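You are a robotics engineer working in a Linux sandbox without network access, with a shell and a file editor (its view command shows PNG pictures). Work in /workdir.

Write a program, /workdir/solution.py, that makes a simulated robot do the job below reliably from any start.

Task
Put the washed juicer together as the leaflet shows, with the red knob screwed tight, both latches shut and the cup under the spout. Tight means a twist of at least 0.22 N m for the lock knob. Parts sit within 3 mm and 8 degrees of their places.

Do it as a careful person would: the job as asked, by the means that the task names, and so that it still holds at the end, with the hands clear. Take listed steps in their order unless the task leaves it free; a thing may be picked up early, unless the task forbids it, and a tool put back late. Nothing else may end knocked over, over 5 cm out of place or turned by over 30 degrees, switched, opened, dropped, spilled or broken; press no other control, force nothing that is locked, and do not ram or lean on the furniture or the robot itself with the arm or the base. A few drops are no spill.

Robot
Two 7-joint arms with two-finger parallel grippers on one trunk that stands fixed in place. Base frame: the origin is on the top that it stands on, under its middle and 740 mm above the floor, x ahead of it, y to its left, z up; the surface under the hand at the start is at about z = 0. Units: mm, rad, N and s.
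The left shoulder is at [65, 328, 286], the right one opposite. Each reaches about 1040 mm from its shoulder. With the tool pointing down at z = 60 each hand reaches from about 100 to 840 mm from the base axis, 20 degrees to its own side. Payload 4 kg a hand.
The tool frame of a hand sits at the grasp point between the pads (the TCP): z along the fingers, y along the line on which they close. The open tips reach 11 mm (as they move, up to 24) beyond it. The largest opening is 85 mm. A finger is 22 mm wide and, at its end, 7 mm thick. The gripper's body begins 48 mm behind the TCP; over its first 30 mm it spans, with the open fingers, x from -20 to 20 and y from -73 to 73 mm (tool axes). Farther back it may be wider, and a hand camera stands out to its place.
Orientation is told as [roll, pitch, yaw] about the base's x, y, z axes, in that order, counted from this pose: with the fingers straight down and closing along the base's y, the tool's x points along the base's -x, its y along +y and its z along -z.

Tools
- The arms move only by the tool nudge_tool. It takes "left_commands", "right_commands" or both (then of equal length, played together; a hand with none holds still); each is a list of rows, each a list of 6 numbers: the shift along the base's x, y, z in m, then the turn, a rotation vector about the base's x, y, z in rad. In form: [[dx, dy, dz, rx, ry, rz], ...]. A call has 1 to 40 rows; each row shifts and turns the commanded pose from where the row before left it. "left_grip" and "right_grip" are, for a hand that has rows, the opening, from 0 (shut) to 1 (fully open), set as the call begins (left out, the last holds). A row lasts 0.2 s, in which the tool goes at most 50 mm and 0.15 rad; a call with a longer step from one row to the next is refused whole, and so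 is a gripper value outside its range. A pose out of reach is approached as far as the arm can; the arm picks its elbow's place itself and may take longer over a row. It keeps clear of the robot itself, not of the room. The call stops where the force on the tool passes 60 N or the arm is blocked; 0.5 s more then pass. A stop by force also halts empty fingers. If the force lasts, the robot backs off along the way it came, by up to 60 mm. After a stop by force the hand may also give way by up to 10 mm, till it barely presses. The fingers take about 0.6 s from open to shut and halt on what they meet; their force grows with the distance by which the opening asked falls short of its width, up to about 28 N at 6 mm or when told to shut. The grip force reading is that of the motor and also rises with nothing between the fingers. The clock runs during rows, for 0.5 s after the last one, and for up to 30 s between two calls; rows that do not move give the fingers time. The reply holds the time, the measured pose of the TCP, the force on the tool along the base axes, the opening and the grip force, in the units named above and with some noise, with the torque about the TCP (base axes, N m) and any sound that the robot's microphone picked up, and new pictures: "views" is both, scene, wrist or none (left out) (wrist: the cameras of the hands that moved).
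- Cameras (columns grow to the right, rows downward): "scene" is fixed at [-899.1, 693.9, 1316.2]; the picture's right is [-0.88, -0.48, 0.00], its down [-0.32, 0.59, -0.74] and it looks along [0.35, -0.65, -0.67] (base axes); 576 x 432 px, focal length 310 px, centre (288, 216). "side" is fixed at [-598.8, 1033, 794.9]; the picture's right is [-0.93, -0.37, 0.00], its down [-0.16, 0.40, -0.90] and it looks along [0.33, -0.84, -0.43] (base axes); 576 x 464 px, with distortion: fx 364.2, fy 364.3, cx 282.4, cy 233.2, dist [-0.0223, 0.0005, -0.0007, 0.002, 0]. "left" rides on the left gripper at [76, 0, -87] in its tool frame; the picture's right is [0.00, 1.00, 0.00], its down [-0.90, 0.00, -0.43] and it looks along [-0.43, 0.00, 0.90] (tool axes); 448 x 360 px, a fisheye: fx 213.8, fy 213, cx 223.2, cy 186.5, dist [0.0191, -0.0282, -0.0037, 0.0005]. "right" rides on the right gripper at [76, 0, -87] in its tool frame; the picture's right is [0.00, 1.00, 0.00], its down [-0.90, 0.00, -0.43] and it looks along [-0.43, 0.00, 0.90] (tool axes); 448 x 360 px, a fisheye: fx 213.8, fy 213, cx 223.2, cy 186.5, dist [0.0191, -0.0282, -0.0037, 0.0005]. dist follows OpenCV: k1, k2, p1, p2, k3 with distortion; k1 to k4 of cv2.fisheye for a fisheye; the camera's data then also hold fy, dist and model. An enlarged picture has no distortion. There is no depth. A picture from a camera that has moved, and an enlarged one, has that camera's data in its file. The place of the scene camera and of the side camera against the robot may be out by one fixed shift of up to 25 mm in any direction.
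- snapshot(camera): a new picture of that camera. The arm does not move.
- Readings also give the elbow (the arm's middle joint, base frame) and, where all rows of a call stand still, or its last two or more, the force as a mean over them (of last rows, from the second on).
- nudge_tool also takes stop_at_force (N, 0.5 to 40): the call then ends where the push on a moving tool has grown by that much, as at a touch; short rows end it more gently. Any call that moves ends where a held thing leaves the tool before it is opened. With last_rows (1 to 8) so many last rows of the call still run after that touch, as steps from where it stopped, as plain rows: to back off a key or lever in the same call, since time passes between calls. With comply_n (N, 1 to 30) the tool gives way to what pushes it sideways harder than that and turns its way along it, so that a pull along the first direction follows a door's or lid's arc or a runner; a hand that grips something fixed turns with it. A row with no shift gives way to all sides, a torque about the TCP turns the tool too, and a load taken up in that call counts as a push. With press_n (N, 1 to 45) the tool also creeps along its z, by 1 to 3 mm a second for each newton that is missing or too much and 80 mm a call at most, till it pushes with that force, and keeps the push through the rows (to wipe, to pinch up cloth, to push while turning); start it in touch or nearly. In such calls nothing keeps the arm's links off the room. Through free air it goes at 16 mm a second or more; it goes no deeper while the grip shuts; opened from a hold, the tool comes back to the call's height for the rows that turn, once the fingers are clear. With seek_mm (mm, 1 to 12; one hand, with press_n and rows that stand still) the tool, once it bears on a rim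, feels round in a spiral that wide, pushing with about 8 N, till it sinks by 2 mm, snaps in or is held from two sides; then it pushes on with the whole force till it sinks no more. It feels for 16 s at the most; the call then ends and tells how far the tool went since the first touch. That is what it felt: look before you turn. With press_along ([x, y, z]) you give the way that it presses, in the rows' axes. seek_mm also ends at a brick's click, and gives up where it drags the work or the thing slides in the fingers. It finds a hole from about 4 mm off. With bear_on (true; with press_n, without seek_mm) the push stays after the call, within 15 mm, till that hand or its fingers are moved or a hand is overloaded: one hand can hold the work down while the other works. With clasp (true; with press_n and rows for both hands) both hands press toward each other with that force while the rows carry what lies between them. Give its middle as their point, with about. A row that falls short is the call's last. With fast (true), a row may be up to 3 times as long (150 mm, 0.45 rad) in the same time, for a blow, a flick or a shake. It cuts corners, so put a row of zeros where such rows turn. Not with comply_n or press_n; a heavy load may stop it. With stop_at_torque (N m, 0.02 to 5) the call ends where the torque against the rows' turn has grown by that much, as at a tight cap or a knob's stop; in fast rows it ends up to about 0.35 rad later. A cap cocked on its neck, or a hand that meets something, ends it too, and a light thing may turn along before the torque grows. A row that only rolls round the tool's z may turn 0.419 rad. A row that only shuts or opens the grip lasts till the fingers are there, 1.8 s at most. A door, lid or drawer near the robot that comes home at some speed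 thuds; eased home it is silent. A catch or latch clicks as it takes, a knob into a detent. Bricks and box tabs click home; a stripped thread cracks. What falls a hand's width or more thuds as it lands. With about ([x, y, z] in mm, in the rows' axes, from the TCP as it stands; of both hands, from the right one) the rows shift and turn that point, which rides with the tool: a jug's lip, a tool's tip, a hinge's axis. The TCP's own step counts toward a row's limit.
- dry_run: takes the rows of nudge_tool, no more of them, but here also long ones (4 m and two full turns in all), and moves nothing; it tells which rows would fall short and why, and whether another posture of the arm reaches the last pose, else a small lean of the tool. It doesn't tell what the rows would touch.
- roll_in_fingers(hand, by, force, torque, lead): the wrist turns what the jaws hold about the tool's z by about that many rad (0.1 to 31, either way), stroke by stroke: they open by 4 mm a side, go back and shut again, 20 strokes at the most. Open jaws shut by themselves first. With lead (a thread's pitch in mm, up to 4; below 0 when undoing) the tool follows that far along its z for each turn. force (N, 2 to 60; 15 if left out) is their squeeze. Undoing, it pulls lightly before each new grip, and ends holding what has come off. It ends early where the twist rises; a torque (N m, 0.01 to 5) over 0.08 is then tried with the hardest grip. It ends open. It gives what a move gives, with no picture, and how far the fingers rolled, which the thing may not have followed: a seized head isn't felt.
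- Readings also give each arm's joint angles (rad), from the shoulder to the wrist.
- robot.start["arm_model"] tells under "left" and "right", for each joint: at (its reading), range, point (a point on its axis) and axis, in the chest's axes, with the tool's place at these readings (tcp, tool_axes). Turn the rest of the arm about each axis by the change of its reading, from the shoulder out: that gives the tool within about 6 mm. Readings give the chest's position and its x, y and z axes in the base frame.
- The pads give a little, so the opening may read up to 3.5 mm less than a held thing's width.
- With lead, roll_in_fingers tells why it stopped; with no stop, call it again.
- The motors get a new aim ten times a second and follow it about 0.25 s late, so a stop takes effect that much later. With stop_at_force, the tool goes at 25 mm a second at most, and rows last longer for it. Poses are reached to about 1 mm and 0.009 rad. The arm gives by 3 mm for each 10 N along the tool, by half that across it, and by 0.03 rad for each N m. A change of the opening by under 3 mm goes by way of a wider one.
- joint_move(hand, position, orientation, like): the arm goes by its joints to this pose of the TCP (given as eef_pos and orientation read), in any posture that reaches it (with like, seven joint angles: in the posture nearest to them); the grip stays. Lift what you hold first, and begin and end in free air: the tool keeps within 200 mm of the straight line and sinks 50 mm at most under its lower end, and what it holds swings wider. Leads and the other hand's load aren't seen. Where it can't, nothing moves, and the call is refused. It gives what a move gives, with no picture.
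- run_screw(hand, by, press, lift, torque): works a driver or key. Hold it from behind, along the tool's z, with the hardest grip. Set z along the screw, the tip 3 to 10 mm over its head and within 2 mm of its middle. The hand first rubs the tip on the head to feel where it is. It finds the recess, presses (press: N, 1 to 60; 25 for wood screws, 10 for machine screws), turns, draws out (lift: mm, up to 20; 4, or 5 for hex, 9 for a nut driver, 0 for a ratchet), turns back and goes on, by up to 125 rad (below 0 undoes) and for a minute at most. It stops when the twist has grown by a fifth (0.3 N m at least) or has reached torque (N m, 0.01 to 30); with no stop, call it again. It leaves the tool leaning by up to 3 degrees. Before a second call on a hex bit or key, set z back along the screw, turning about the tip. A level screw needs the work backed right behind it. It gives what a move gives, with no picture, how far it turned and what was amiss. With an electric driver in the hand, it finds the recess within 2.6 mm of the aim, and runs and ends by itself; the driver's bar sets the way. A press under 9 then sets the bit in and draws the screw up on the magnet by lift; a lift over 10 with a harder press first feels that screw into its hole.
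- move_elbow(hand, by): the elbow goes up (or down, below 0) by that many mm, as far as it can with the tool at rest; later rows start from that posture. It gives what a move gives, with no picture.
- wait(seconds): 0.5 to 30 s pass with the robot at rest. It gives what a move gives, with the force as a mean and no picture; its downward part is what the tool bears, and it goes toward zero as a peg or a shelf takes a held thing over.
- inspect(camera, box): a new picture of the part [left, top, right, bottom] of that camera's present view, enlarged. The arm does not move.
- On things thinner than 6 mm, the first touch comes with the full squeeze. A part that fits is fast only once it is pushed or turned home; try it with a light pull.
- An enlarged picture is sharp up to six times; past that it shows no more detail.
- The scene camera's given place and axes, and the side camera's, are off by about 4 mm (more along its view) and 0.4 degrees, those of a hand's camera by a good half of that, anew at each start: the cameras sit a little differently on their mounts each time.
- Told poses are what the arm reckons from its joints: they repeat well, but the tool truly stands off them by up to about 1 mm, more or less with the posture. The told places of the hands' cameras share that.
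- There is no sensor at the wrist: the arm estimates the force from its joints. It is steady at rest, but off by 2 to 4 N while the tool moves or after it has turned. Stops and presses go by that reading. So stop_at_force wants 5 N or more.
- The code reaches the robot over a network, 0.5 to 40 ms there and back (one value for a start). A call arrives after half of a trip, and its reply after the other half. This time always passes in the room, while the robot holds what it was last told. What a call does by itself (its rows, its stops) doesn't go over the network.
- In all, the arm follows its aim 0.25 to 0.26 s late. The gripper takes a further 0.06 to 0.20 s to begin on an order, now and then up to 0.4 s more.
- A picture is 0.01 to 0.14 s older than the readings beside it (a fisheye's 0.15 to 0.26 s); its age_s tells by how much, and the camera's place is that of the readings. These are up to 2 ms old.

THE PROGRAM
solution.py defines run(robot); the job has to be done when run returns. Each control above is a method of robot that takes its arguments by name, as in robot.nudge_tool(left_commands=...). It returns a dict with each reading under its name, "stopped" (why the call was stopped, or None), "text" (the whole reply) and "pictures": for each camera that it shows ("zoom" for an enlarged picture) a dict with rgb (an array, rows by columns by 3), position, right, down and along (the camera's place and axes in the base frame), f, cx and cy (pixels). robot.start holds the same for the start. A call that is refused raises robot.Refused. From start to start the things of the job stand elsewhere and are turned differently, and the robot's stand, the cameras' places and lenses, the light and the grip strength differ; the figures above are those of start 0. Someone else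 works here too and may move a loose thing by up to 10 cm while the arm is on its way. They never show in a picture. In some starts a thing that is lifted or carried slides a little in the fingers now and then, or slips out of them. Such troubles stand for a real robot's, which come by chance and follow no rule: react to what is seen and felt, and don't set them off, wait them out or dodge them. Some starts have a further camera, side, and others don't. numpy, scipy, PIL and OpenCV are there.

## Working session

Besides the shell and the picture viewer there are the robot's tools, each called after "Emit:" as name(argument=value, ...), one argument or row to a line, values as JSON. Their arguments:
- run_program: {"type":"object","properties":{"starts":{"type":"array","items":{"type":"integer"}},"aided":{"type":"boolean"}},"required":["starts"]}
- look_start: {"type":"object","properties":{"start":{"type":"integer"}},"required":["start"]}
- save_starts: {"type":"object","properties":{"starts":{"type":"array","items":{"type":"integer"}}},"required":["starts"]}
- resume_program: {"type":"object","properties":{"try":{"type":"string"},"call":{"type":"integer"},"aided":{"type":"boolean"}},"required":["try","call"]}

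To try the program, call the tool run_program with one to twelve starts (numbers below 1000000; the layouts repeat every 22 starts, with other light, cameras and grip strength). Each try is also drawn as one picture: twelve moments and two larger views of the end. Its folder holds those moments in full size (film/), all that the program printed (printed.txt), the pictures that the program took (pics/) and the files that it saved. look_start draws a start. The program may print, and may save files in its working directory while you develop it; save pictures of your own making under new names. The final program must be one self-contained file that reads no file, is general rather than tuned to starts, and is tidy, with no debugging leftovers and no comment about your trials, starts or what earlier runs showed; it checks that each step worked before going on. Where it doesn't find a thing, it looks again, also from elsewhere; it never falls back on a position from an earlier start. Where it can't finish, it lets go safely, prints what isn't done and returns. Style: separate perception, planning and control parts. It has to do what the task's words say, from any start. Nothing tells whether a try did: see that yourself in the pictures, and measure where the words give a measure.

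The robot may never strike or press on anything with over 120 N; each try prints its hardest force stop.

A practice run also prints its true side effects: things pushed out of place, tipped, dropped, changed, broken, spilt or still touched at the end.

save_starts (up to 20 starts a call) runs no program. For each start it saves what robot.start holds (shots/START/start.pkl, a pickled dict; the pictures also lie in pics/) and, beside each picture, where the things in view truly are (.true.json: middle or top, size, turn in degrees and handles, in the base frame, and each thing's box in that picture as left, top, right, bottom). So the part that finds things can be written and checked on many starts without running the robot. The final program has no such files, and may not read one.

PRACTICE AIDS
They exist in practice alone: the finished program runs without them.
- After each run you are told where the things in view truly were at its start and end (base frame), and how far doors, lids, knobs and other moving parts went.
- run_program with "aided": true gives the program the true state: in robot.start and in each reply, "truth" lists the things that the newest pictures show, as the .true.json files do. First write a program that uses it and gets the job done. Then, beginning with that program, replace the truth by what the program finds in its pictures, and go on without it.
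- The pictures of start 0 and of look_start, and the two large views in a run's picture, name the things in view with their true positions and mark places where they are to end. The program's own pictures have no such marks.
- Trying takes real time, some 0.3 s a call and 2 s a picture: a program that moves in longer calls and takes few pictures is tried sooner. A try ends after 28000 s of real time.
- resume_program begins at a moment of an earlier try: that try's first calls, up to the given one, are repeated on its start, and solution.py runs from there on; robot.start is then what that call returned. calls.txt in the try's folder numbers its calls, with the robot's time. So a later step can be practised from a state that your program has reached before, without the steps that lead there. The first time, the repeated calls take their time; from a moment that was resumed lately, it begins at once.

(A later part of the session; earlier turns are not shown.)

Emit:
run_program(
  starts=[135,136,137,138,139,140,141,142,143,144,145],
  aided=true,
)

```text
start 135: the program ran to its end; ended at 409 s after 219 calls; force stops 0; side effects: none; picture: runs/032_start135/film.png
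truly, at the start (base frame, mm): juicer motor unit middle [410.0, -242.0, 72.0], turned 89.0 degrees; pulp drawer middle [69.0, -459.0, 39.0], turned 172.0 degrees; juice bowl middle [420.0, -633.0, 23.0], turned -179.0 degrees; seal collar middle [177.0, -114.0, 8.0], turned 124.0 degrees; drive coupling middle [309.0, 136.0, 8.0], turned 23.0 degrees; mesh basket middle [470.0, -55.0, 19.0], turned -90.0 degrees; juicer cover middle [492.0, 113.0, 40.0], turned 96.0 degrees; feed dish middle [325.0, -55.0, 15.0], turned -90.0 degrees; food pusher middle [143.0, 123.0, 43.0], turned -71.0 degrees; spout tip middle [119.0, 36.0, 13.0], turned -159.0 degrees; tasting cup middle [186.0, -513.0, 40.0], turned 43.0 degrees; lock knob middle [344.0, -440.0, 11.0], turned 128.0 degrees; left lid latch middle [439.0, -387.0, 106.0], turned to 30.0 degrees (shut 0.0, open 30.0); right lid latch middle [444.0, -154.0, 106.0], turned to 30.0 degrees (shut 0.0, open 30.0); juicer leaflet middle [647.0, -450.0, 133.0], turned -90.0 degrees; cane trough middle [500.0, 350.0, 12.0], turned -90.0 degrees
truly, at the end (base frame, mm): juicer motor unit middle [410.0, -242.0, 72.0], turned 89.0 degrees; pulp drawer middle [124.0, -521.0, 39.0], turned -142.0 degrees; juice bowl middle [420.0, -633.0, 23.0], turned -179.0 degrees; seal collar middle [177.0, -114.0, 8.0], turned 124.0 degrees; drive coupling middle [309.0, 136.0, 8.0], turned 23.0 degrees; mesh basket middle [466.0, -59.0, 19.0], turned -90.0 degrees; juicer cover middle [492.0, 113.0, 40.0], turned 96.0 degrees; feed dish middle [325.0, -55.0, 15.0], turned -90.0 degrees; food pusher middle [143.0, 123.0, 43.0], turned -71.0 degrees; spout tip middle [119.0, 36.0, 13.0], turned -159.0 degrees; tasting cup middle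 [296.0, -526.0, 40.0], turned 54.0 degrees; lock knob middle [342.0, -422.0, 11.0], turned 147.0 degrees; right lid latch middle [444.0, -154.0, 106.0], turned to 30.0 degrees (shut 0.0, open 30.0); left lid latch middle [439.0, -387.0, 106.0], turned to 30.0 degrees (shut 0.0, open 30.0); bridge bar middle [195.0, 643.0, 8.0], turned 0.0 degrees; thumb nut middle [195.0, 553.0, 8.0], turned -90.0 degrees
truly, parts that move: left lid latch turns from 0 (shut) to 30 (open) degrees: 30 at the start, 30 to 30 on the way, 30 at the end; right lid latch turns from 0 (shut) to 30 (open) degrees: 30 at the start, 30 to 30 on the way, 30 at the end
Trying again: dropped.
Trying again: dropped.
Trying again: dropped.
Trying again: dropped.
clock 409 real 852 cpu 144 mem 291

start 136: the program ran to its end; ended at 707 s after 489 calls; force stops 0; side effects: none; picture: runs/032_start136/film.png
truly, at the start (base frame, mm): juicer motor unit middle [352.0, -297.0, 72.0], turned -84.0 degrees; pulp drawer middle [134.0, -463.0, 39.0], turned -177.0 degrees; juice bowl middle [329.0, -593.0, 23.0], turned -173.0 degrees; seal collar middle [161.0, -34.0, 8.0], turned -137.0 degrees; drive coupling middle [124.0, 52.0, 8.0], turned -64.0 degrees; mesh basket middle [546.0, -72.0, 19.0], turned 92.0 degrees; juicer cover middle [454.0, 242.0, 40.0], turned -82.0 degrees; feed dish middle [350.0, -77.0, 15.0], turned -113.0 degrees; food pusher middle [196.0, 276.0, 43.0], turned -41.0 degrees; spout tip middle [289.0, 31.0, 13.0], turned -102.0 degrees; tasting cup middle [148.0, -204.0, 40.0], turned 36.0 degrees; lock knob middle [141.0, -368.0, 11.0], turned 11.0 degrees; right lid latch middle [329.0, -389.0, 106.0], turned to 30.0 degrees (shut 0.0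, open 30.0); left lid latch middle [306.0, -157.0, 106.0], turned to 30.0 degrees (shut 0.0, open 30.0); juicer leaflet middle [606.0, -457.0, 133.0], turned -94.0 degrees
truly, at the end (base frame, mm): juicer motor unit middle [352.0, -297.0, 72.0], turned -84.0 degrees; pulp drawer middle [134.0, -463.0, 39.0], turned -177.0 degrees; juice bowl middle [329.0, -593.0, 23.0], turned -173.0 degrees; seal collar middle [161.0, -34.0, 8.0], turned -137.0 degrees; drive coupling middle [124.0, 52.0, 8.0], turned -64.0 degrees; mesh basket middle [546.0, -72.0, 19.0], turned 92.0 degrees; juicer cover middle [454.0, 242.0, 40.0], turned -82.0 degrees; feed dish middle [350.0, -77.0, 15.0], turned -113.0 degrees; food pusher middle [196.0, 276.0, 43.0], turned -41.0 degrees; spout tip middle [289.0, 31.0, 13.0], turned -102.0 degrees; tasting cup middle [362.0, -152.0, 74.0], turned -18.0 degrees; lock knob middle [141.0, -368.0, 11.0], turned 11.0 degrees; left lid latch middle [306.0, -157.0, 106.0], turned to 30.0 degrees (shut 0.0, open 30.0); right lid latch middle [329.0, -389.0, 106.0], turned to 30.0 degrees (shut 0.0, open 30.0)
truly, parts that move: right lid latch turns from 0 (shut) to 30 (open) degrees: 30 at the start, 30 to 30 on the way, 30 at the end; left lid latch turns from 0 (shut) to 30 (open) degrees: 30 at the start, 30 to 30 on the way, 30 at the end
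Trying again: dropped.
Trying again: the cup cannot be made out in the fingers.
Trying again: the cup is not where it was.
Trying again: the cup is not where it seemed to be.
Trying again: the right hand falls short of its aim.
Trying again: the left hand falls short of its aim.
Trying again: the left hand falls short of its aim.
Trying again: the left hand falls short of its aim.
Trying again: the left hand falls short of its aim.
Trying again: the left hand falls short of its aim.
Trying again: the left hand falls short of its aim.
Trying again: the left hand falls short of its aim.
Trying again: the left hand falls short of its aim.
Trying again: the left hand falls short of its aim.
Trying again: the left hand falls short of its aim.
Trying again: the left hand falls short of its aim.
Trying again: the left hand falls short of its aim.
Trying again: the left hand falls short of its aim.
Trying again: the left hand falls short of its aim.
Trying again: the left hand falls short of its aim.
Trying again: the left hand falls short of its aim.
Trying again: the left hand falls short of its aim.
Trying again: the left hand falls short of its aim.
Trying again: the left hand falls short of its aim.
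clock 707 real 1166 cpu 129 mem 292

start 137: the program ran to its end; ended at 563 s after 250 calls; force stops 0; side effects: none; picture: runs/032_start137/film.png
truly, at the start (base frame, mm): juicer motor unit middle [368.0, 3.0, 72.0], turned 6.0 degrees; pulp drawer middle [145.0, -55.0, 39.0], turned 56.0 degrees; juice bowl middle [386.0, -294.0, 23.0], turned 171.0 degrees; seal collar middle [229.0, 500.0, 8.0], turned 11.0 degrees; drive coupling middle [135.0, 65.0, 8.0], turned 25.0 degrees; mesh basket middle [619.0, 150.0, 19.0], turned 101.0 degrees; juicer cover middle [462.0, 435.0, 40.0], turned -75.0 degrees; feed dish middle [314.0, 233.0, 15.0], turned -54.0 degrees; food pusher middle [243.0, 360.0, 43.0], turned 7.0 degrees; spout tip middle [92.0, 240.0, 13.0], turned -94.0 degrees; tasting cup middle [190.0, -390.0, 40.0], turned -165.0 degrees; lock knob middle [101.0, -202.0, 11.0], turned 172.0 degrees; right lid latch middle [459.0, -20.0, 106.0], turned to 30.0 degrees (shut 0.0, open 30.0); left lid latch middle [227.0, -43.0, 106.0], turned to 30.0 degrees (shut 0.0, open 30.0); crank middle [250.0, 594.0, 13.0], turned -90.0 degrees; cane trough middle [395.0, 650.0, 12.0], turned -90.0 degrees
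truly, at the end (base frame, mm): juicer motor unit middle [368.0, 3.0, 72.0], turned 6.0 degrees; pulp drawer middle [465.0, 179.0, 39.0], turned -45.0 degrees; juice bowl middle [386.0, -294.0, 23.0], turned 171.0 degrees; seal collar middle [229.0, 500.0, 8.0], turned 11.0 degrees; drive coupling middle [73.0, 85.0, 8.0], turned -25.0 degrees; mesh basket middle [619.0, 150.0, 19.0], turned 101.0 degrees; juicer cover middle [462.0, 435.0, 40.0], turned -75.0 degrees; feed dish middle [320.0, 232.0, 15.0], turned -55.0 degrees; food pusher middle [243.0, 360.0, 43.0], turned 7.0 degrees; spout tip middle [98.0, 235.0, 13.0], turned -94.0 degrees; tasting cup middle [190.0, -390.0, 40.0], turned -165.0 degrees; lock knob middle [101.0, -202.0, 11.0], turned 172.0 degrees; right lid latch middle [459.0, -20.0, 106.0], turned to 30.0 degrees (shut 0.0, open 30.0); left lid latch middle [227.0, -43.0, 106.0], turned to 30.0 degrees (shut 0.0, open 30.0); crank middle [250.0, 594.0, 13.0], turned -90.0 degrees; cane trough middle [395.0, 650.0, 12.0], turned -90.0 degrees
truly, parts that move: right lid latch turns from 0 (shut) to 30 (open) degrees: 30 at the start, 30 to 30 on the way, 30 at the end; left lid latch turns from 0 (shut) to 30 (open) degrees: 30 at the start, 30 to 30 on the way, 30 at the end
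Trying again: the pulp drawer slipped out of the fingers.
Trying again: dropped.
Trying again: dropped.
Trying again: dropped.
clock 563 real 1101 cpu 192 mem 293

start 138: the program ran to its end; ended at 1001 s after 478 calls; force stops 0; side effects: none; picture: runs/032_start138/film.png
truly, at the start (base frame, mm): juicer motor unit middle [365.0, -400.0, 72.0], turned -91.0 degrees; pulp drawer middle [91.0, -643.0, 39.0], turned -155.0 degrees; juice bowl middle [336.0, -677.0, 23.0], turned 75.0 degrees; seal collar middle [224.0, -165.0, 8.0], turned 110.0 degrees; drive coupling middle [164.0, -266.0, 8.0], turned 98.0 degrees; mesh basket middle [576.0, -136.0, 19.0], turned 67.0 degrees; juicer cover middle [387.0, 46.0, 40.0], turned 88.0 degrees; feed dish middle [366.0, -173.0, 15.0], turned 129.0 degrees; food pusher middle [151.0, 61.0, 43.0], turned 1.0 degrees; spout tip middle [529.0, -294.0, 13.0], turned -10.0 degrees; tasting cup middle [107.0, -442.0, 40.0], turned -52.0 degrees; lock knob middle [195.0, -420.0, 11.0], turned -5.0 degrees; right lid latch middle [331.0, -488.0, 106.0], turned to 30.0 degrees (shut 0.0, open 30.0); left lid latch middle [337.0, -255.0, 106.0], turned to 30.0 degrees (shut 0.0, open 30.0); juicer leaflet middle [632.0, -605.0, 133.0], turned -89.0 degrees; cane trough middle [500.0, 250.0, 12.0], turned -90.0 degrees
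truly, at the end (base frame, mm): juicer motor unit middle [365.0, -400.0, 72.0], turned -91.0 degrees; pulp drawer middle [207.0, -743.0, 49.0], turned -160.0 degrees; juice bowl middle [337.0, -677.0, 23.0], turned 76.0 degrees; seal collar middle [224.0, -165.0, 8.0], turned 110.0 degrees; drive coupling middle [225.0, -15.0, 8.0], turned -30.0 degrees; mesh basket middle [576.0, -136.0, 19.0], turned 67.0 degrees; juicer cover middle [387.0, 46.0, 40.0], turned 88.0 degrees; feed dish middle [362.0, -98.0, 15.0], turned 130.0 degrees; food pusher middle [271.0, -74.0, 43.0], turned -173.0 degrees; spout tip middle [529.0, -294.0, 13.0], turned -10.0 degrees; tasting cup middle [107.0, -442.0, 40.0], turned -52.0 degrees; lock knob middle [195.0, -420.0, 11.0], turned -5.0 degrees; crank middle [249.0, 194.0, 13.0], turned -90.0 degrees; left lid latch middle [337.0, -255.0, 106.0], turned to 30.0 degrees (shut 0.0, open 30.0); cane trough middle [395.0, 250.0, 12.0], turned -90.0 degrees; right lid latch middle [331.0, -488.0, 106.0], turned to 30.0 degrees (shut 0.0, open 30.0)
truly, parts that move: right lid latch turns from 0 (shut) to 30 (open) degrees: 30 at the start, 30 to 30 on the way, 30 at the end; left lid latch turns from 0 (shut) to 30 (open) degrees: 30 at the start, 30 to 30 on the way, 30 at the end
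Trying again: dropped.
Trying again: dropped.
Trying again: dropped.
Trying again: dropped.
clock 1001 real 2000 cpu 494 mem 374

start 139: the program ran to its end; ended at 552 s after 279 calls; force stops 0; side effects: none; picture: runs/032_start139/film.png
truly, at the start (base frame, mm): juicer motor unit middle [413.0, -193.0, 72.0], turned 177.0 degrees; pulp drawer middle [115.0, -500.0, 39.0], turned 166.0 degrees; juice bowl middle [395.0, -519.0, 23.0], turned 125.0 degrees; seal collar middle [219.0, 168.0, 8.0], turned -109.0 degrees; drive coupling middle [115.0, -17.0, 8.0], turned -28.0 degrees; mesh basket middle [572.0, 11.0, 19.0], turned -81.0 degrees; juicer cover middle [503.0, 218.0, 40.0], turned -97.0 degrees; feed dish middle [329.0, 25.0, 15.0], turned -26.0 degrees; food pusher middle [314.0, 187.0, 43.0], turned -174.0 degrees; spout tip middle [195.0, -99.0, 13.0], turned 171.0 degrees; tasting cup middle [223.0, -282.0, 40.0], turned -133.0 degrees; lock knob middle [146.0, -350.0, 11.0], turned 156.0 degrees; right lid latch middle [326.0, -156.0, 106.0], turned to 30.0 degrees (shut 0.0, open 30.0); left lid latch middle [559.0, -170.0, 106.0], turned to 30.0 degrees (shut 0.0, open 30.0); crank middle [249.0, 394.0, 13.0], turned -90.0 degrees; cane trough middle [395.0, 450.0, 12.0], turned -90.0 degrees
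truly, at the end (base frame, mm): juicer motor unit middle [413.0, -193.0, 72.0], turned 177.0 degrees; pulp drawer middle [115.0, -500.0, 39.0], turned 166.0 degrees; juice bowl middle [395.0, -519.0, 23.0], turned 125.0 degrees; seal collar middle [219.0, 168.0, 8.0], turned -109.0 degrees; drive coupling middle [115.0, -17.0, 8.0], turned -28.0 degrees; mesh basket middle [572.0, 11.0, 19.0], turned -81.0 degrees; juicer cover middle [503.0, 218.0, 40.0], turned -97.0 degrees; feed dish middle [329.0, 25.0, 15.0], turned -26.0 degrees; food pusher middle [451.0, 0.0, 43.0], turned 107.0 degrees; spout tip middle [195.0, -99.0, 13.0], turned 171.0 degrees; tasting cup middle [212.0, -13.0, 40.0], turned -24.0 degrees; lock knob middle [145.0, -350.0, 11.0], turned 156.0 degrees; right lid latch middle [326.0, -156.0, 106.0], turned to 30.0 degrees (shut 0.0, open 30.0); thumb nut middle [195.0, 653.0, 8.0], turned -90.0 degrees; bridge bar middle [195.0, 743.0, 8.0], turned 0.0 degrees; thumb nut middle [195.0, 597.0, 8.0], turned -90.0 degrees
truly, parts that move: right lid latch turns from 0 (shut) to 30 (open) degrees: 30 at the start, 30 to 30 on the way, 30 at the end; left lid latch turns from 0 (shut) to 30 (open) degrees: 30 at the start, 30 to 30 on the way, 30 at the end
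Trying again: dropped.
Trying again: dropped.
Trying again: dropped.
clock 552 real 1015 cpu 131 mem 291

start 140: the program ran to its end; ended at 486 s after 232 calls; force stops 0; side effects: none; picture: runs/032_start140/film.png
truly, at the start (base frame, mm): juicer motor unit middle [375.0, -307.0, 72.0], turned -92.0 degrees; pulp drawer middle [229.0, -526.0, 39.0], turned 15.0 degrees; juice bowl middle [416.0, -632.0, 23.0], turned 166.0 degrees; seal collar middle [160.0, -271.0, 8.0], turned 144.0 degrees; drive coupling middle [364.0, -141.0, 8.0], turned 0.0 degrees; mesh basket middle [637.0, -108.0, 19.0], turned 176.0 degrees; juicer cover middle [416.0, 128.0, 40.0], turned -81.0 degrees; feed dish middle [380.0, -47.0, 15.0], turned 178.0 degrees; food pusher middle [173.0, -130.0, 43.0], turned 100.0 degrees; spout tip middle [277.0, -22.0, 13.0], turned 133.0 degrees; tasting cup middle [198.0, -391.0, 40.0], turned 11.0 degrees; lock knob middle [123.0, -469.0, 11.0], turned -73.0 degrees; right lid latch middle [340.0, -394.0, 106.0], turned to 30.0 degrees (shut 0.0, open 30.0); juicer leaflet middle [647.0, -450.0, 133.0], turned -90.0 degrees; left lid latch middle [349.0, -161.0, 106.0], turned to 30.0 degrees (shut 0.0, open 30.0); cane trough middle [500.0, 350.0, 12.0], turned -90.0 degrees
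truly, at the end (base frame, mm): juicer motor unit middle [375.0, -307.0, 72.0], turned -92.0 degrees; pulp drawer middle [527.0, -25.0, 39.0], turned -121.0 degrees; juice bowl middle [417.0, -633.0, 23.0], turned 166.0 degrees; seal collar middle [181.0, -263.0, 8.0], turned 145.0 degrees; drive coupling middle [364.0, -141.0, 8.0], turned 0.0 degrees; mesh basket middle [637.0, -108.0, 19.0], turned 176.0 degrees; juicer cover middle [416.0, 128.0, 40.0], turned -81.0 degrees; feed dish middle [380.0, -47.0, 15.0], turned 178.0 degrees; food pusher middle [173.0, -130.0, 43.0], turned 100.0 degrees; spout tip middle [282.0, -32.0, 13.0], turned 139.0 degrees; tasting cup middle [198.0, -391.0, 40.0], turned 11.0 degrees; lock knob middle [123.0, -469.0, 11.0], turned -73.0 degrees; left lid latch middle [349.0, -161.0, 106.0], turned to 30.0 degrees (shut 0.0, open 30.0); right lid latch middle [340.0, -394.0, 106.0], turned to 30.0 degrees (shut 0.0, open 30.0); bridge bar middle [195.0, 643.0, 8.0], turned 0.0 degrees; thumb nut middle [195.0, 553.0, 8.0], turned -90.0 degrees
truly, parts that move: right lid latch turns from 0 (shut) to 30 (open) degrees: 30 at the start, 30 to 30 on the way, 30 at the end; left lid latch turns from 0 (shut) to 30 (open) degrees: 30 at the start, 30 to 30 on the way, 30 at the end
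Trying again: dropped.
Trying again: dropped.
Trying again: dropped.
clock 486 real 956 cpu 151 mem 290

start 141: the program ran to its end; ended at 865 s after 360 calls; force stops 0; side effects: none; picture: runs/032_start141/film.png
truly, at the start (base frame, mm): juicer motor unit middle [315.0, -179.0, 72.0], turned -93.0 degrees; pulp drawer middle [142.0, -426.0, 39.0], turned -179.0 degrees; juice bowl middle [344.0, -582.0, 23.0], turned 175.0 degrees; seal collar middle [304.0, 48.0, 8.0], turned 155.0 degrees; drive coupling middle [190.0, 46.0, 8.0], turned -155.0 degrees; mesh basket middle [453.0, 17.0, 19.0], turned 177.0 degrees; juicer cover middle [396.0, 193.0, 40.0], turned -90.0 degrees; feed dish middle [52.0, -175.0, 15.0], turned 100.0 degrees; food pusher middle [133.0, 208.0, 43.0], turned -179.0 degrees; spout tip middle [210.0, 128.0, 13.0], turned 109.0 degrees; tasting cup middle [89.0, -558.0, 40.0], turned 78.0 degrees; lock knob middle [170.0, -517.0, 11.0], turned 24.0 degrees; left lid latch middle [290.0, -33.0, 106.0], turned to 30.0 degrees (shut 0.0, open 30.0); right lid latch middle [280.0, -266.0, 106.0], turned to 30.0 degrees (shut 0.0, open 30.0); cane trough middle [450.0, 400.0, 12.0], turned -90.0 degrees; cane trough middle [345.0, 400.0, 12.0], turned -90.0 degrees
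truly, at the end (base frame, mm): juicer motor unit middle [315.0, -179.0, 72.0], turned -93.0 degrees; pulp drawer middle [221.0, -395.0, 41.0], turned 111.0 degrees; juice bowl middle [344.0, -582.0, 23.0], turned 175.0 degrees; seal collar middle [304.0, 48.0, 8.0], turned 155.0 degrees; drive coupling middle [190.0, 46.0, 8.0], turned -155.0 degrees; mesh basket middle [453.0, 17.0, 19.0], turned 177.0 degrees; juicer cover middle [396.0, 193.0, 40.0], turned -90.0 degrees; feed dish middle [52.0, -175.0, 15.0], turned 100.0 degrees; food pusher middle [133.0, 208.0, 43.0], turned -179.0 degrees; spout tip middle [212.0, 125.0, 13.0], turned 105.0 degrees; tasting cup middle [91.0, -628.0, 40.0], turned 78.0 degrees; lock knob middle [170.0, -517.0, 11.0], turned 24.0 degrees; right lid latch middle [280.0, -266.0, 106.0], turned to 30.0 degrees (shut 0.0, open 30.0); left lid latch middle [290.0, -33.0, 106.0], turned to 30.0 degrees (shut 0.0, open 30.0)
truly, parts that move: left lid latch turns from 0 (shut) to 30 (open) degrees: 30 at the start, 30 to 30 on the way, 30 at the end; right lid latch turns from 0 (shut) to 30 (open) degrees: 30 at the start, 30 to 30 on the way, 30 at the end
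Trying again: dropped.
Trying again: dropped.
Trying again: the cup is not where it was.
EXC TypeError("'NoneType' object is not subscriptable")
clock 865 real 2242 cpu 961 mem 377

start 142: the program ran to its end; ended at 774 s after 391 calls; force stops 0; side effects: jw pusher on the floor; picture: runs/032_start142/film.png
truly, at the start (base frame, mm): juicer motor unit middle [344.0, -202.0, 72.0], turned -91.0 degrees; pulp drawer middle [96.0, -491.0, 39.0], turned -26.0 degrees; juice bowl middle [408.0, -581.0, 23.0], turned -86.0 degrees; seal collar middle [198.0, 190.0, 8.0], turned 179.0 degrees; drive coupling middle [152.0, -253.0, 8.0], turned -103.0 degrees; mesh basket middle [614.0, 38.0, 19.0], turned 7.0 degrees; juicer cover middle [433.0, 205.0, 40.0], turned -86.0 degrees; feed dish middle [274.0, 19.0, 15.0], turned -81.0 degrees; food pusher middle [13.0, 96.0, 43.0], turned 172.0 degrees; spout tip middle [161.0, -378.0, 13.0], turned -140.0 degrees; tasting cup middle [142.0, -88.0, 40.0], turned -131.0 degrees; lock knob middle [276.0, -394.0, 11.0], turned 44.0 degrees; right lid latch middle [312.0, -290.0, 106.0], turned to 30.0 degrees (shut 0.0, open 30.0); juicer leaflet middle [650.0, -303.0, 133.0], turned -90.0 degrees; left lid latch middle [314.0, -57.0, 106.0], turned to 30.0 degrees (shut 0.0, open 30.0)
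truly, at the end (base frame, mm): juicer motor unit middle [344.0, -202.0, 72.0], turned -91.0 degrees; pulp drawer middle [96.0, -491.0, 39.0], turned -26.0 degrees; juice bowl middle [408.0, -581.0, 23.0], turned -86.0 degrees; seal collar middle [198.0, 190.0, 8.0], turned 179.0 degrees; drive coupling middle [152.0, -253.0, 8.0], turned -103.0 degrees; mesh basket middle [603.0, 39.0, 19.0], turned 0.0 degrees; juicer cover middle [433.0, 205.0, 40.0], turned -86.0 degrees; feed dish middle [449.0, 0.0, 15.0], turned 104.0 degrees; food pusher middle [39.0, 17.0, -712.0], turned -176.0 degrees; spout tip middle [161.0, -378.0, 13.0], turned -140.0 degrees; tasting cup middle [147.0, -89.0, 40.0], turned -131.0 degrees; lock knob middle [276.0, -394.0, 11.0], turned 44.0 degrees; left lid latch middle [314.0, -57.0, 106.0], turned to 30.0 degrees (shut 0.0, open 30.0); juicer leaflet middle [650.0, -303.0, 133.0], turned -90.0 degrees; cane trough middle [500.0, 450.0, 12.0], turned -90.0 degrees
truly, parts that move: right lid latch turns from 0 (shut) to 30 (open) degrees: 30 at the start, 30 to 30 on the way, 30 at the end; left lid latch turns from 0 (shut) to 30 (open) degrees: 30 at the start, 30 to 30 on the way, 30 at the end
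Trying again: dropped.
Trying again: dropped.
Trying again: the fingers missed the feed dish.
Trying again: dropped.
Trying again: dropped.
clock 774 real 1346 cpu 196 mem 344

start 143: the program ran to its end; ended at 896 s after 468 calls; force stops 0; side effects: none; picture: runs/032_start143/film.png
truly, at the start (base frame, mm): juicer motor unit middle [399.0, -206.0, 72.0], turned -10.0 degrees; pulp drawer middle [205.0, -452.0, 39.0], turned -48.0 degrees; juice bowl middle [402.0, -534.0, 23.0], turned 5.0 degrees; seal collar middle [234.0, 188.0, 8.0], turned 57.0 degrees; drive coupling middle [145.0, 292.0, 8.0], turned 14.0 degrees; mesh basket middle [492.0, 20.0, 19.0], turned -67.0 degrees; juicer cover middle [432.0, 210.0, 40.0], turned -94.0 degrees; feed dish middle [280.0, 0.0, 15.0], turned -90.0 degrees; food pusher middle [-13.0, 106.0, 43.0], turned -38.0 degrees; spout tip middle [114.0, 94.0, 13.0], turned -148.0 degrees; tasting cup middle [134.0, -182.0, 40.0], turned 21.0 degrees; lock knob middle [154.0, -67.0, 11.0], turned -162.0 degrees; right lid latch middle [481.0, -253.0, 106.0], turned to 30.0 degrees (shut 0.0, open 30.0); left lid latch middle [252.0, -211.0, 106.0], turned to 30.0 degrees (shut 0.0, open 30.0); juicer leaflet middle [648.0, -335.0, 133.0], turned -90.0 degrees; crank middle [250.0, 394.0, 13.0], turned -90.0 degrees
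truly, at the end (base frame, mm): juicer motor unit middle [399.0, -206.0, 72.0], turned -10.0 degrees; pulp drawer middle [671.0, 3.0, 40.0], turned 55.0 degrees; juice bowl middle [402.0, -534.0, 23.0], turned 5.0 degrees; seal collar middle [234.0, 188.0, 8.0], turned 57.0 degrees; drive coupling middle [145.0, 292.0, 8.0], turned 14.0 degrees; mesh basket middle [490.0, 18.0, 19.0], turned -69.0 degrees; juicer cover middle [432.0, 210.0, 40.0], turned -94.0 degrees; feed dish middle [242.0, 33.0, 15.0], turned -91.0 degrees; food pusher middle [-13.0, 106.0, 43.0], turned -38.0 degrees; spout tip middle [114.0, 94.0, 13.0], turned -148.0 degrees; tasting cup middle [134.0, -182.0, 40.0], turned 21.0 degrees; lock knob middle [389.0, -29.0, 11.0], turned -139.0 degrees; right lid latch middle [481.0, -253.0, 106.0], turned to 30.0 degrees (shut 0.0, open 30.0); juicer leaflet middle [648.0, -335.0, 133.0], turned -90.0 degrees
truly, parts that move: right lid latch turns from 0 (shut) to 30 (open) degrees: 30 at the start, 30 to 30 on the way, 30 at the end; left lid latch turns from 0 (shut) to 30 (open) degrees: 30 at the start, 30 to 30 on the way, 30 at the end
Trying again: dropped.
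Trying again: dropped.
Trying again: the right hand falls short of its aim.
Trying again: the right hand falls short of its aim.
Trying again: the right hand falls short of its aim.
Trying again: the right hand falls short of its aim.
Trying again: the right hand falls short of its aim.
Trying again: the right hand falls short of its aim.
Trying again: the right hand falls short of its aim.
Trying again: the right hand falls short of its aim.
Trying again: dropped.
clock 896 real 1413 cpu 179 mem 294

start 144: the program ran to its end; ended at 500 s after 274 calls; force stops 0; side effects: none; picture: runs/032_start144/film.png
truly, at the start (base frame, mm): juicer motor unit middle [392.0, -243.0, 72.0], turned 179.0 degrees; pulp drawer middle [134.0, -459.0, 39.0], turned 144.0 degrees; juice bowl middle [395.0, -504.0, 23.0], turned 170.0 degrees; seal collar middle [88.0, 213.0, 8.0], turned -146.0 degrees; drive coupling middle [184.0, -239.0, 8.0], turned -86.0 degrees; mesh basket middle [481.0, -20.0, 19.0], turned 66.0 degrees; juicer cover middle [542.0, 202.0, 40.0], turned 71.0 degrees; feed dish middle [303.0, -9.0, 15.0], turned -176.0 degrees; food pusher middle [274.0, 235.0, 43.0], turned -6.0 degrees; spout tip middle [272.0, 136.0, 13.0], turned -140.0 degrees; tasting cup middle [188.0, -344.0, 40.0], turned -164.0 degrees; lock knob middle [78.0, -164.0, 11.0], turned -154.0 degrees; left lid latch middle [537.0, -214.0, 106.0], turned to 30.0 degrees (shut 0.0, open 30.0); right lid latch middle [304.0, -210.0, 106.0], turned to 30.0 degrees (shut 0.0, open 30.0); juicer leaflet middle [635.0, -329.0, 133.0], turned -86.0 degrees; crank middle [250.0, 394.0, 13.0], turned -90.0 degrees
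truly, at the end (base frame, mm): juicer motor unit middle [392.0, -243.0, 72.0], turned 179.0 degrees; pulp drawer middle [285.0, -448.0, 39.0], turned -132.0 degrees; juice bowl middle [397.0, -504.0, 23.0], turned 169.0 degrees; seal collar middle [88.0, 213.0, 8.0], turned -146.0 degrees; drive coupling middle [184.0, -239.0, 8.0], turned -86.0 degrees; mesh basket middle [481.0, -20.0, 19.0], turned 66.0 degrees; juicer cover middle [542.0, 202.0, 40.0], turned 71.0 degrees; feed dish middle [303.0, -9.0, 15.0], turned -176.0 degrees; food pusher middle [250.0, 229.0, 43.0], turned 1.0 degrees; spout tip middle [361.0, 134.0, 13.0], turned -93.0 degrees; tasting cup middle [191.0, -331.0, 40.0], turned -156.0 degrees; lock knob middle [93.0, -189.0, 11.0], turned -133.0 degrees; right lid latch middle [304.0, -210.0, 106.0], turned to 30.0 degrees (shut 0.0, open 30.0); thumb nut middle [195.0, 653.0, 8.0], turned -90.0 degrees; bridge bar middle [195.0, 743.0, 8.0], turned 0.0 degrees; thumb nut middle [195.0, 597.0, 8.0], turned -90.0 degrees
truly, parts that move: left lid latch turns from 0 (shut) to 30 (open) degrees: 30 at the start, 30 to 30 on the way, 30 at the end; right lid latch turns from 0 (shut) to 30 (open) degrees: 30 at the start, 30 to 30 on the way, 30 at the end
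Trying again: dropped.
Trying again: the spout tip is not where it was.
Trying again: dropped.
Trying again: dropped.
Trying again: the lock knob is not where it was.
Trying again: dropped.
clock 500 real 913 cpu 123 mem 291

start 145: the program ran to its end; ended at 647 s after 303 calls; force stops 0; side effects: none; picture: runs/032_start145/film.png
truly, at the start (base frame, mm): juicer motor unit middle [391.0, -125.0, 72.0], turned -5.0 degrees; pulp drawer middle [116.0, -442.0, 39.0], turned 103.0 degrees; juice bowl middle [415.0, -368.0, 23.0], turned -90.0 degrees; seal collar middle [237.0, 53.0, 8.0], turned -4.0 degrees; drive coupling middle [148.0, 383.0, 8.0], turned -179.0 degrees; mesh basket middle [605.0, 72.0, 19.0], turned -160.0 degrees; juicer cover middle [315.0, 332.0, 40.0], turned -93.0 degrees; feed dish middle [342.0, 106.0, 15.0], turned 91.0 degrees; food pusher middle [93.0, 124.0, 43.0], turned 167.0 degrees; spout tip middle [217.0, -193.0, 13.0], turned 52.0 degrees; tasting cup middle [52.0, -201.0, 40.0], turned 165.0 degrees; lock knob middle [221.0, -276.0, 11.0], turned 35.0 degrees; right lid latch middle [477.0, -164.0, 106.0], turned to 30.0 degrees (shut 0.0, open 30.0); juicer leaflet middle [647.0, -250.0, 133.0], turned -90.0 degrees; left lid latch middle [245.0, -145.0, 106.0], turned to 30.0 degrees (shut 0.0, open 30.0)
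truly, at the end (base frame, mm): juicer motor unit middle [391.0, -125.0, 72.0], turned -5.0 degrees; pulp drawer middle [116.0, -442.0, 39.0], turned 103.0 degrees; juice bowl middle [415.0, -368.0, 23.0], turned -90.0 degrees; seal collar middle [237.0, 53.0, 8.0], turned -4.0 degrees; drive coupling middle [182.0, 367.0, 8.0], turned -179.0 degrees; mesh basket middle [605.0, 72.0, 19.0], turned -160.0 degrees; juicer cover middle [315.0, 332.0, 40.0], turned -93.0 degrees; feed dish middle [342.0, 106.0, 15.0], turned 91.0 degrees; food pusher middle [93.0, 124.0, 43.0], turned 167.0 degrees; spout tip middle [217.0, -193.0, 13.0], turned 52.0 degrees; tasting cup middle [71.0, -190.0, 40.0], turned 165.0 degrees; lock knob middle [466.0, 31.0, 11.0], turned -167.0 degrees; crank middle [249.0, 494.0, 13.0], turned -90.0 degrees; thumb nut middle [195.0, 585.0, 8.0], turned -90.0 degrees; thumb nut middle [195.0, 641.0, 8.0], turned -90.0 degrees; cane trough middle [395.0, 550.0, 12.0], turned -90.0 degrees
truly, parts that move: right lid latch turns from 0 (shut) to 30 (open) degrees: 30 at the start, 30 to 30 on the way, 30 at the end; left lid latch turns from 0 (shut) to 30 (open) degrees: 30 at the start, 30 to 30 on the way, 30 at the end
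Trying again: dropped.
Trying again: dropped.
Trying again: the lock knob is not where it seemed to be.
Trying again: dropped.
clock 647 real 1241 cpu 197 mem 291
```

```bash
cd /workdir; for d in runs/032_*; do echo == $d; grep -v "^      \." $d/log.txt | grep -E "DROP|examined|DONE|FAILED|NO PICK|MISHAP|Error" | grep -v "MISHAP dropped" | uniq -f3 | cut -c1-175 | head -24; done
```

```text
== runs/032_start135
[65 t122 c42] DROP pulp drawer from [  65.15 -504.57   90.4 ] to [124.0, -521.0, 39.0] tilt 0 age 0
[89 t186 c103] examined pulp drawer #5 at[ 132.61 -530.94    0.  ] s0.75 n2303 err[ 0.65  0.34 -0.  ] yaw-0.3 tilt0.0/0 age0 4
[89 t186 c103] DONE pulp drawer #5 at[ 132.61 -530.94    0.  ] s0.00 n0 err[ 0.65  0.34 -0.  ] yaw-0.3 tilt0.0/0 age0 plan True
[104 t232 c104] DROP lock knob from [ 344.63 -439.95   95.13] to [340.0, -429.0, 11.0] tilt 0 age 0
[132 t269 c117] examined lock knob #9 at[ 340.5 -429.3    0. ] s0.88 n1129 err[ 0.5 -0.3  0. ] yaw0.0 tilt0.0/0 age0 4
[132 t269 c117] DONE lock knob #9 at[ 340.5 -429.3    0. ] s0.00 n0 err[ 0.5 -0.3  0. ] yaw0.0 tilt0.0/0 age0 plan True
[147 t296 c118] DROP lock knob from [ 340.5  -429.06   95.44] to [342.0, -422.0, 11.0] tilt 0 age 0
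[174 t336 c130] examined lock knob #13 at[ 342.38 -422.05    0.  ] s0.85 n1129 err[ 0.38 -0.05  0.  ] yaw0.0 tilt0.0/0 age0 4
[174 t336 c130] DONE lock knob #13 at[ 342.38 -422.05    0.  ] s0.00 n0 err[ 0.38 -0.05  0.  ] yaw0.0 tilt0.0/0 age0 plan True
[192 t368 c134] DROP basket from [470.28 -55.21  94.9 ] to [466.0, -59.0, 19.0] tilt 0 age 0
[219 t409 c144] examined basket #17 at[466.8  -59.16   0.  ] s0.90 n2091 err[ 0.8  -0.16  0.  ] yaw-1.2 tilt0.0/0 age0 4
[219 t409 c144] DONE basket #17 at[466.8  -59.16   0.  ] s0.00 n0 err[ 0.8  -0.16  0.  ] yaw-1.2 tilt0.0/0 age0 plan True
== runs/032_start136
[68 t133 c36] DROP cup from [ 146.29 -204.85   93.96] to [102.0, -201.0, 25.0] tilt 86 age 0
[108 t209 c56] examined cup #6 at[ 115.65 -164.13   23.01] s0.69 n1545 err[ 0.44 -0.72  1.5 ] yaw0.0 tilt85.0/86 age0 4
[135 t276 c62] MISHAP the cup cannot be made out in the fingers
[143 t293 c63] MISHAP the cup is not where it was
[202 t415 c105] examined cup #14 at[99.34 91.47 23.01] s0.25 n83 err[-289.24  213.79  -47.5 ] yaw0.0 tilt85.0/126 age0 2
[202 t415 c105] MISHAP the cup is not where it seemed to be
[221 t468 c120] MISHAP the right hand falls short of its aim
[254 t524 c124] MISHAP the left hand falls short of its aim
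[280 t544 c125] FAILED cup too many tries failed [362.0, -152.0, 74.0] 126
[290 t555 c125] MISHAP the left hand falls short of its aim
[382 t626 c127] FAILED spout tip too many tries failed [289.0, 31.0, 13.0] 0
[385 t628 c128] NO PICK cup
[395 t636 c128] MISHAP the left hand falls short of its aim
[486 t705 c129] FAILED pulp drawer too many tries failed [134.0, -463.0, 39.0] 0
== runs/032_start137
[60 t126 c34] MISHAP the pulp drawer slipped out of the fingers
[89 t203 c80] DROP pulp drawer from [135.59 -36.97  95.44] to [141.0, 123.0, 45.0] tilt 90 age 0
[114 t265 c130] examined pulp drawer #7 at[143.1   83.59  31.7 ] s0.71 n1939 err[-0.11 -0.47 -0.3 ] yaw0.2 tilt90.0/90 age0 4
[171 t398 c166] examined pulp drawer #16 at[474.43 189.22   0.  ] s0.65 n2232 err[0.24 1.03 0.  ] yaw-0.0 tilt0.0/0 age0 4
[171 t398 c166] DONE pulp drawer #16 at[474.43 189.22   0.  ] s0.00 n0 err[0.24 1.03 0.  ] yaw-0.0 tilt0.0/0 age0 plan True
[191 t466 c167] DROP spout tip from [ 92.04 238.72  96.85] to [98.0, 235.0, 13.0] tilt 0 age 0
[210 t501 c181] examined spout tip #22 at[ 98.32 235.82   0.  ] s0.93 n356 err[ 0.32  0.82 -0.5 ] yaw0.3 tilt0.0/0 age0 2
[210 t501 c182] DONE spout tip #22 at[ 98.32 235.82   0.  ] s0.00 n0 err[ 0.32  0.82 -0.5 ] yaw0.3 tilt0.0/0 age0 plan True
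[226 t533 c183] DROP feed dish from [314.98 234.41  95.68] to [320.0, 232.0, 15.0] tilt 0 age 0
[250 t563 c191] examined feed dish #26 at[320.62 232.18   0.  ] s0.95 n2015 err[0.62 0.18 0.  ] yaw0.0 tilt0.0/0 age0 4
[250 t563 c192] DONE feed dish #26 at[320.62 232.18   0.  ] s0.00 n0 err[0.62 0.18 0.  ] yaw0.0 tilt0.0/0 age0 plan True
[250 t563 c192] NO PICK lock knob
== runs/032_start138
[64 t126 c37] DROP pulp drawer from [  96.74 -655.53   95.3 ] to [207.0, -743.0, 49.0] tilt 90 age 0
[172 t386 c401] FAILED pulp drawer not found: pulp drawer [207.0, -743.0, 49.0] 90
[191 t440 c403] DROP pusher from [151.39  60.89  95.23] to [118.0, 47.0, 28.0] tilt 82 age 0
[217 t486 c416] examined pusher #8 at[160.58  47.09  21.47] s0.88 n1257 err[ 0.01 -0.84 -0.55] yaw0.0 tilt82.0/82 age0 4
[285 t614 c431] examined pusher #18 at[270.8  -73.89   0.  ] s0.93 n1343 err[-0.2   0.11  0.  ] yaw0.0 tilt0.0/0 age0 4
[285 t614 c431] DONE pusher #18 at[270.8  -73.89   0.  ] s0.00 n0 err[-0.2   0.11  0.  ] yaw0.0 tilt0.0/0 age0 plan True
[300 t646 c432] DROP coupling from [ 164.21 -266.55   95.77] to [198.0, -250.0, 8.0] tilt 180 age 0
[328 t697 c448] examined coupling #22 at[ 197.29 -250.76   16.  ] s0.93 n927 err[-0.71 -0.76  0.  ] yaw7.0 tilt180.0/180 age0 4
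[380 t811 c461] examined coupling #30 at[ 436.14 -209.27    0.  ] s0.85 n1451 err[ 0.14 -0.27  0.  ] yaw-0.2 tilt0.0/0 age0 4
[380 t811 c461] DONE coupling #30 at[ 436.14 -209.27    0.  ] s0.00 n0 err[ 0.14 -0.27  0.  ] yaw-0.2 tilt0.0/0 age0 plan True
[398 t843 c462] DROP coupling from [ 434.83 -209.91   93.82] to [439.0, -224.0, 8.0] tilt 180 age 0
[424 t887 c482] examined coupling #34 at[ 438.95 -223.79   16.  ] s0.89 n895 err[-0.05  0.21  0.  ] yaw10.0 tilt180.0/180 age0 4
[478 t1001 c494] examined coupling #42 at[225.53 -15.81   0.  ] s0.88 n1118 err[ 0.53 -0.81 -0.  ] yaw-0.0 tilt0.0/0 age0 4
[478 t1001 c494] DONE coupling #42 at[225.53 -15.81   0.  ] s0.00 n0 err[ 0.53 -0.81 -0.  ] yaw-0.0 tilt0.0/0 age0 plan True
== runs/032_start139
[65 t134 c50] DROP cup from [ 220.43 -278.46   93.83] to [226.0, -284.0, 40.0] tilt 0 age 0
[102 t193 c65] examined cup #6 at[ 225.81 -283.82    0.  ] s0.76 n1679 err[-0.19  0.18  0.  ] yaw0.0 tilt0.0/0 age0 4
[102 t193 c65] DONE cup #6 at[ 225.81 -283.82    0.  ] s0.00 n0 err[-0.19  0.18  0.  ] yaw0.0 tilt0.0/0 age0 plan True
[102 t193 c66] NO PICK lock knob
[120 t227 c67] DROP pusher from [313.46 186.08  92.68] to [288.0, 245.0, 28.0] tilt 82 age 0
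[145 t271 c81] examined pusher #10 at[324.45 223.34  21.47] s0.85 n1241 err[-0.04  0.3  -0.55] yaw0.0 tilt82.0/82 age0 4
[189 t360 c94] examined pusher #18 at[450.01   0.46   0.  ] s0.91 n1344 err[-0.99  0.46  0.  ] yaw0.0 tilt0.0/0 age0 4
[189 t360 c94] DONE pusher #18 at[450.01   0.46   0.  ] s0.00 n0 err[-0.99  0.46  0.  ] yaw0.0 tilt0.0/0 age0 plan True
[207 t400 c96] DROP cup from [ 224.44 -282.03   93.18] to [184.0, -319.0, 25.0] tilt 86 age 0
[232 t447 c115] examined cup #22 at[ 217.08 -339.43   23.01] s0.68 n1497 err[-0.67  0.75  1.5 ] yaw0.0 tilt85.0/86 age0 4
[279 t552 c131] examined cup #30 at[211.25 -12.96   0.  ] s0.78 n1748 err[-0.75  0.04  0.  ] yaw0.0 tilt0.0/0 age0 4
[279 t552 c131] DONE cup #30 at[211.25 -12.96   0.  ] s0.00 n0 err[-0.75  0.04  0.  ] yaw0.0 tilt0.0/0 age0 plan True
== runs/032_start140
[66 t123 c40] DROP pulp drawer from [ 224.91 -513.67   96.13] to [331.0, -557.0, 40.0] tilt 90 age 0
[90 t165 c77] examined pulp drawer #5 at[ 358.1  -526.01   39.45] s0.64 n1899 err[-0.13  0.19 -0.55] yaw-89.0 tilt90.0/90 age0 4
[147 t310 c109] examined pulp drawer #14 at[537.7  -33.04   0.  ] s0.63 n2230 err[-0.47 -1.38  0.  ] yaw0.2 tilt0.0/0 age0 4
[147 t310 c109] DONE pulp drawer #14 at[537.7  -33.04   0.  ] s0.00 n0 err[-0.47 -1.38  0.  ] yaw0.2 tilt0.0/0 age0 plan True
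[163 t358 c111] DROP spout tip from [277.87 -23.99  95.  ] to [282.0, -32.0, 13.0] tilt 0 age 0
[189 t395 c138] examined spout tip #20 at[282.18 -33.85   0.  ] s0.91 n724 err[ 0.18 -1.85 -0.5 ] yaw-0.3 tilt0.0/0 age0 4
[189 t395 c138] DONE spout tip #20 at[282.18 -33.85   0.  ] s0.00 n0 err[ 0.18 -1.85 -0.5 ] yaw-0.3 tilt0.0/0 age0 plan True
[189 t395 c138] NO PICK lock knob
[206 t438 c140] DROP seal collar from [ 173.43 -262.54   91.73] to [181.0, -263.0, 8.0] tilt 0 age 0
[232 t486 c151] examined seal collar #24 at[ 180.   -263.99    0.  ] s0.97 n1760 err[-1.   -0.99 -0.5 ] yaw0.0 tilt0.0/0 age0 4
[232 t486 c151] DONE seal collar #24 at[ 180.   -263.99    0.  ] s0.00 n0 err[-1.   -0.99 -0.5 ] yaw0.0 tilt0.0/0 age0 plan True
== runs/032_start141
[69 t129 c33] DROP pulp drawer from [ 143.78 -486.69   82.95] to [221.0, -395.0, 41.0] tilt 90 age 0
[178 t394 c486] FAILED pulp drawer not found: pulp drawer [221.0, -395.0, 41.0] 90
[198 t449 c488] DROP spout tip from [209.44 128.91  96.27] to [212.0, 125.0, 13.0] tilt 0 age 0
[237 t516 c517] examined spout tip #11 at[211.74 124.25   0.  ] s0.86 n767 err[-0.26 -0.75 -0.5 ] yaw-0.0 tilt0.0/0 age0 4
[237 t516 c517] DONE spout tip #11 at[211.74 124.25   0.  ] s0.00 n0 err[-0.26 -0.75 -0.5 ] yaw-0.0 tilt0.0/0 age0 plan True
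[245 t555 c518] MISHAP the cup is not where it was
[353 t817 c960] FAILED cup not found: pulp drawer [91.0, -628.0, 40.0] 0
TypeError: 'NoneType' object is not subscriptable
== runs/032_start142
[65 t121 c34] DROP cup from [141.34 -88.49  94.84] to [147.0, -89.0, 40.0] tilt 0 age 0
[90 t163 c47] examined cup #5 at[147.69 -88.82   0.  ] s0.76 n1755 err[0.69 0.18 0.  ] yaw0.0 tilt0.0/0 age0 4
[90 t163 c47] DONE cup #5 at[147.69 -88.82   0.  ] s0.00 n0 err[0.69 0.18 0.  ] yaw0.0 tilt0.0/0 age0 plan True
[107 t210 c56] DROP pusher from [ 29.66 100.15  92.14] to [39.0, 17.0, -712.0] tilt 82 age 0
[218 t445 c155] FAILED pusher not found: pusher [39.0, 17.0, -712.0] 82
[233 t493 c156] MISHAP the fingers missed the feed dish
[274 t567 c163] DROP feed dish from [275.7   99.15  95.8 ] to [370.0, 6.0, 15.0] tilt 180 age 0
[300 t603 c174] examined feed dish #15 at[369.73   6.39  30.  ] s0.91 n1844 err[-0.27  0.39  0.  ] yaw0.0 tilt180.0/180 age0 4
[348 t699 c184] examined feed dish #23 at[449.69   0.26   0.  ] s0.94 n2017 err[0.69 0.26 0.  ] yaw0.0 tilt0.0/0 age0 4
[348 t699 c184] DONE feed dish #23 at[449.69   0.26   0.  ] s0.00 n0 err[0.69 0.26 0.  ] yaw0.0 tilt0.0/0 age0 plan True
[365 t729 c186] DROP basket from [612.65  38.58  91.69] to [603.0, 39.0, 19.0] tilt 0 age 0
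[391 t774 c196] examined basket #27 at[603.7   40.11   0.  ] s0.90 n2060 err[0.7  1.11 0.  ] yaw-1.7 tilt0.0/0 age0 4
[391 t774 c196] DONE basket #27 at[603.7   40.11   0.  ] s0.00 n0 err[0.7  1.11 0.  ] yaw-1.7 tilt0.0/0 age0 plan True
== runs/032_start143
[65 t128 c34] DROP pulp drawer from [ 236.47 -467.06   89.5 ] to [64.0, -629.0, 45.0] tilt 90 age 0
[89 t178 c69] examined pulp drawer #5 at[  34.37 -655.62   31.7 ] s0.69 n1963 err[-0.29 -0.93 -0.3 ] yaw0.2 tilt90.0/90 age0 4
[147 t302 c96] examined pulp drawer #14 at[606.81 110.83   0.  ] s0.64 n2265 err[ 0.38 -0.47 -0.  ] yaw0.4 tilt0.0/0 age0 4
[147 t302 c96] DONE pulp drawer #14 at[606.81 110.83   0.  ] s0.00 n0 err[ 0.38 -0.47 -0.  ] yaw0.4 tilt0.0/0 age0 plan True
[162 t343 c97] DROP lock knob from [155.88 -65.54  95.07] to [107.0, -91.0, 11.0] tilt 180 age 0
[189 t385 c111] examined lock knob #18 at[108.17 -90.83  22.  ] s0.87 n1211 err[1.17 0.17 0.  ] yaw0.0 tilt180.0/180 age0 4
[237 t491 c130] examined lock knob #26 at[390.26 -29.46   0.  ] s0.88 n1120 err[ 1.26 -0.46  0.  ] yaw0.0 tilt0.0/0 age0 4
[237 t491 c131] DONE lock knob #26 at[390.26 -29.46   0.  ] s0.00 n0 err[ 1.26 -0.46  0.  ] yaw0.0 tilt0.0/0 age0 plan True
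[246 t510 c131] MISHAP the right hand falls short of its aim
[421 t802 c149] FAILED coupling too many tries failed [145.0, 292.0, 8.0] 0
[439 t822 c151] DROP pulp drawer from [607.   109.81  93.98] to [671.0, 3.0, 40.0] tilt 90 age 0
[465 t872 c179] examined pulp drawer #46 at[694.83  38.2   39.45] s0.69 n1848 err[ 0.73  1.2  -0.55] yaw-160.8 tilt90.0/90 age0 4
[465 t872 c179] FAILED pulp drawer no plan [671.0, 3.0, 40.0] 90
== runs/032_start144
[67 t132 c33] DROP pulp drawer from [ 144.59 -440.06   92.39] to [285.0, -448.0, 39.0] tilt 0 age 0
[105 t201 c66] examined pulp drawer #6 at[ 294.62 -455.21    0.  ] s0.74 n2253 err[-0.04  1.49 -0.  ] yaw0.0 tilt0.0/0 age0 4
[105 t201 c66] DONE pulp drawer #6 at[ 294.62 -455.21    0.  ] s0.00 n0 err[-0.04  1.49 -0.  ] yaw0.0 tilt0.0/0 age0 plan True
[112 t238 c68] MISHAP the spout tip is not where it was
[142 t280 c72] DROP spout tip from [327.88  93.78  98.1 ] to [361.0, 134.0, 13.0] tilt 0 age 0
[166 t311 c94] examined spout tip #16 at[360.   133.36   0.  ] s0.88 n758 err[-1.   -0.64 -0.5 ] yaw-1.1 tilt0.0/0 age0 4
[166 t311 c94] DONE spout tip #16 at[360.   133.36   0.  ] s0.00 n0 err[-1.   -0.64 -0.5 ] yaw-1.1 tilt0.0/0 age0 plan True
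[182 t349 c96] DROP pusher from [274.6  231.84  96.98] to [250.0, 229.0, 43.0] tilt 0 age 0
[206 t385 c107] examined pusher #20 at[250.26 228.42   0.  ] s0.77 n1335 err[ 0.26 -0.58  0.  ] yaw0.0 tilt0.0/0 age0 4
[206 t385 c107] DONE pusher #20 at[250.26 228.42   0.  ] s0.00 n0 err[ 0.26 -0.58  0.  ] yaw0.0 tilt0.0/0 age0 plan True
[212 t401 c108] MISHAP the lock knob is not where it was
[247 t455 c112] DROP lock knob from [  77.87 -168.76   97.41] to [93.0, -189.0, 11.0] tilt 0 age 0
[274 t500 c123] examined lock knob #26 at[  93.08 -187.95    0.  ] s0.86 n1071 err[0.08 1.05 0.  ] yaw0.0 tilt0.0/0 age0 4
[274 t500 c123] DONE lock knob #26 at[  93.08 -187.95    0.  ] s0.00 n0 err[0.08 1.05 0.  ] yaw0.0 tilt0.0/0 age0 plan True
== runs/032_start145
[66 t132 c44] DROP cup from [  64.74 -194.09   92.33] to [71.0, -190.0, 40.0] tilt 0 age 0
[106 t204 c59] examined cup #6 at[  70.   -189.44    0.  ] s0.75 n1707 err[-1.    0.56  0.  ] yaw0.0 tilt0.0/0 age0 4
[106 t204 c59] DONE cup #6 at[  70.   -189.44    0.  ] s0.00 n0 err[-1.    0.56  0.  ] yaw0.0 tilt0.0/0 age0 plan True
[106 t204 c61] NO PICK spout tip
[124 t245 c63] DROP lock knob from [ 220.88 -277.38   96.39] to [203.0, -264.0, 14.0] tilt 90 age 0
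[186 t387 c135] examined lock knob #10 at[ 196.08 -271.25   13.9 ] s0.50 n958 err[-2.03  2.6  -0.1 ] yaw0.0 tilt90.0/90 age0 4
[186 t387 c135] MISHAP the lock knob is not where it seemed to be
[210 t466 c171] examined lock knob #11 at[ 211.74 -268.06   13.9 ] s0.87 n922 err[-1.17  0.71 -0.1 ] yaw0.0 tilt90.0/90 age0 4
[260 t577 c190] examined lock knob #19 at[465.82  30.97   0.  ] s0.87 n1063 err[-0.18 -0.03  0.  ] yaw0.0 tilt0.0/0 age0 4
[260 t577 c190] DONE lock knob #19 at[465.82  30.97   0.  ] s0.00 n0 err[-0.18 -0.03  0.  ] yaw0.0 tilt0.0/0 age0 plan True
[280 t614 c191] DROP coupling from [175.   368.63  89.42] to [182.0, 367.0, 8.0] tilt 0 age 0
[303 t647 c197] examined coupling #23 at[181.93 367.71   0.  ] s0.85 n1193 err[-0.07  0.71 -0.  ] yaw-0.1 tilt0.0/0 age0 3
[303 t647 c197] DONE coupling #23 at[181.93 367.71   0.  ] s0.00 n0 err[-0.07  0.71 -0.  ] yaw-0.1 tilt0.0/0 age0 plan True
```

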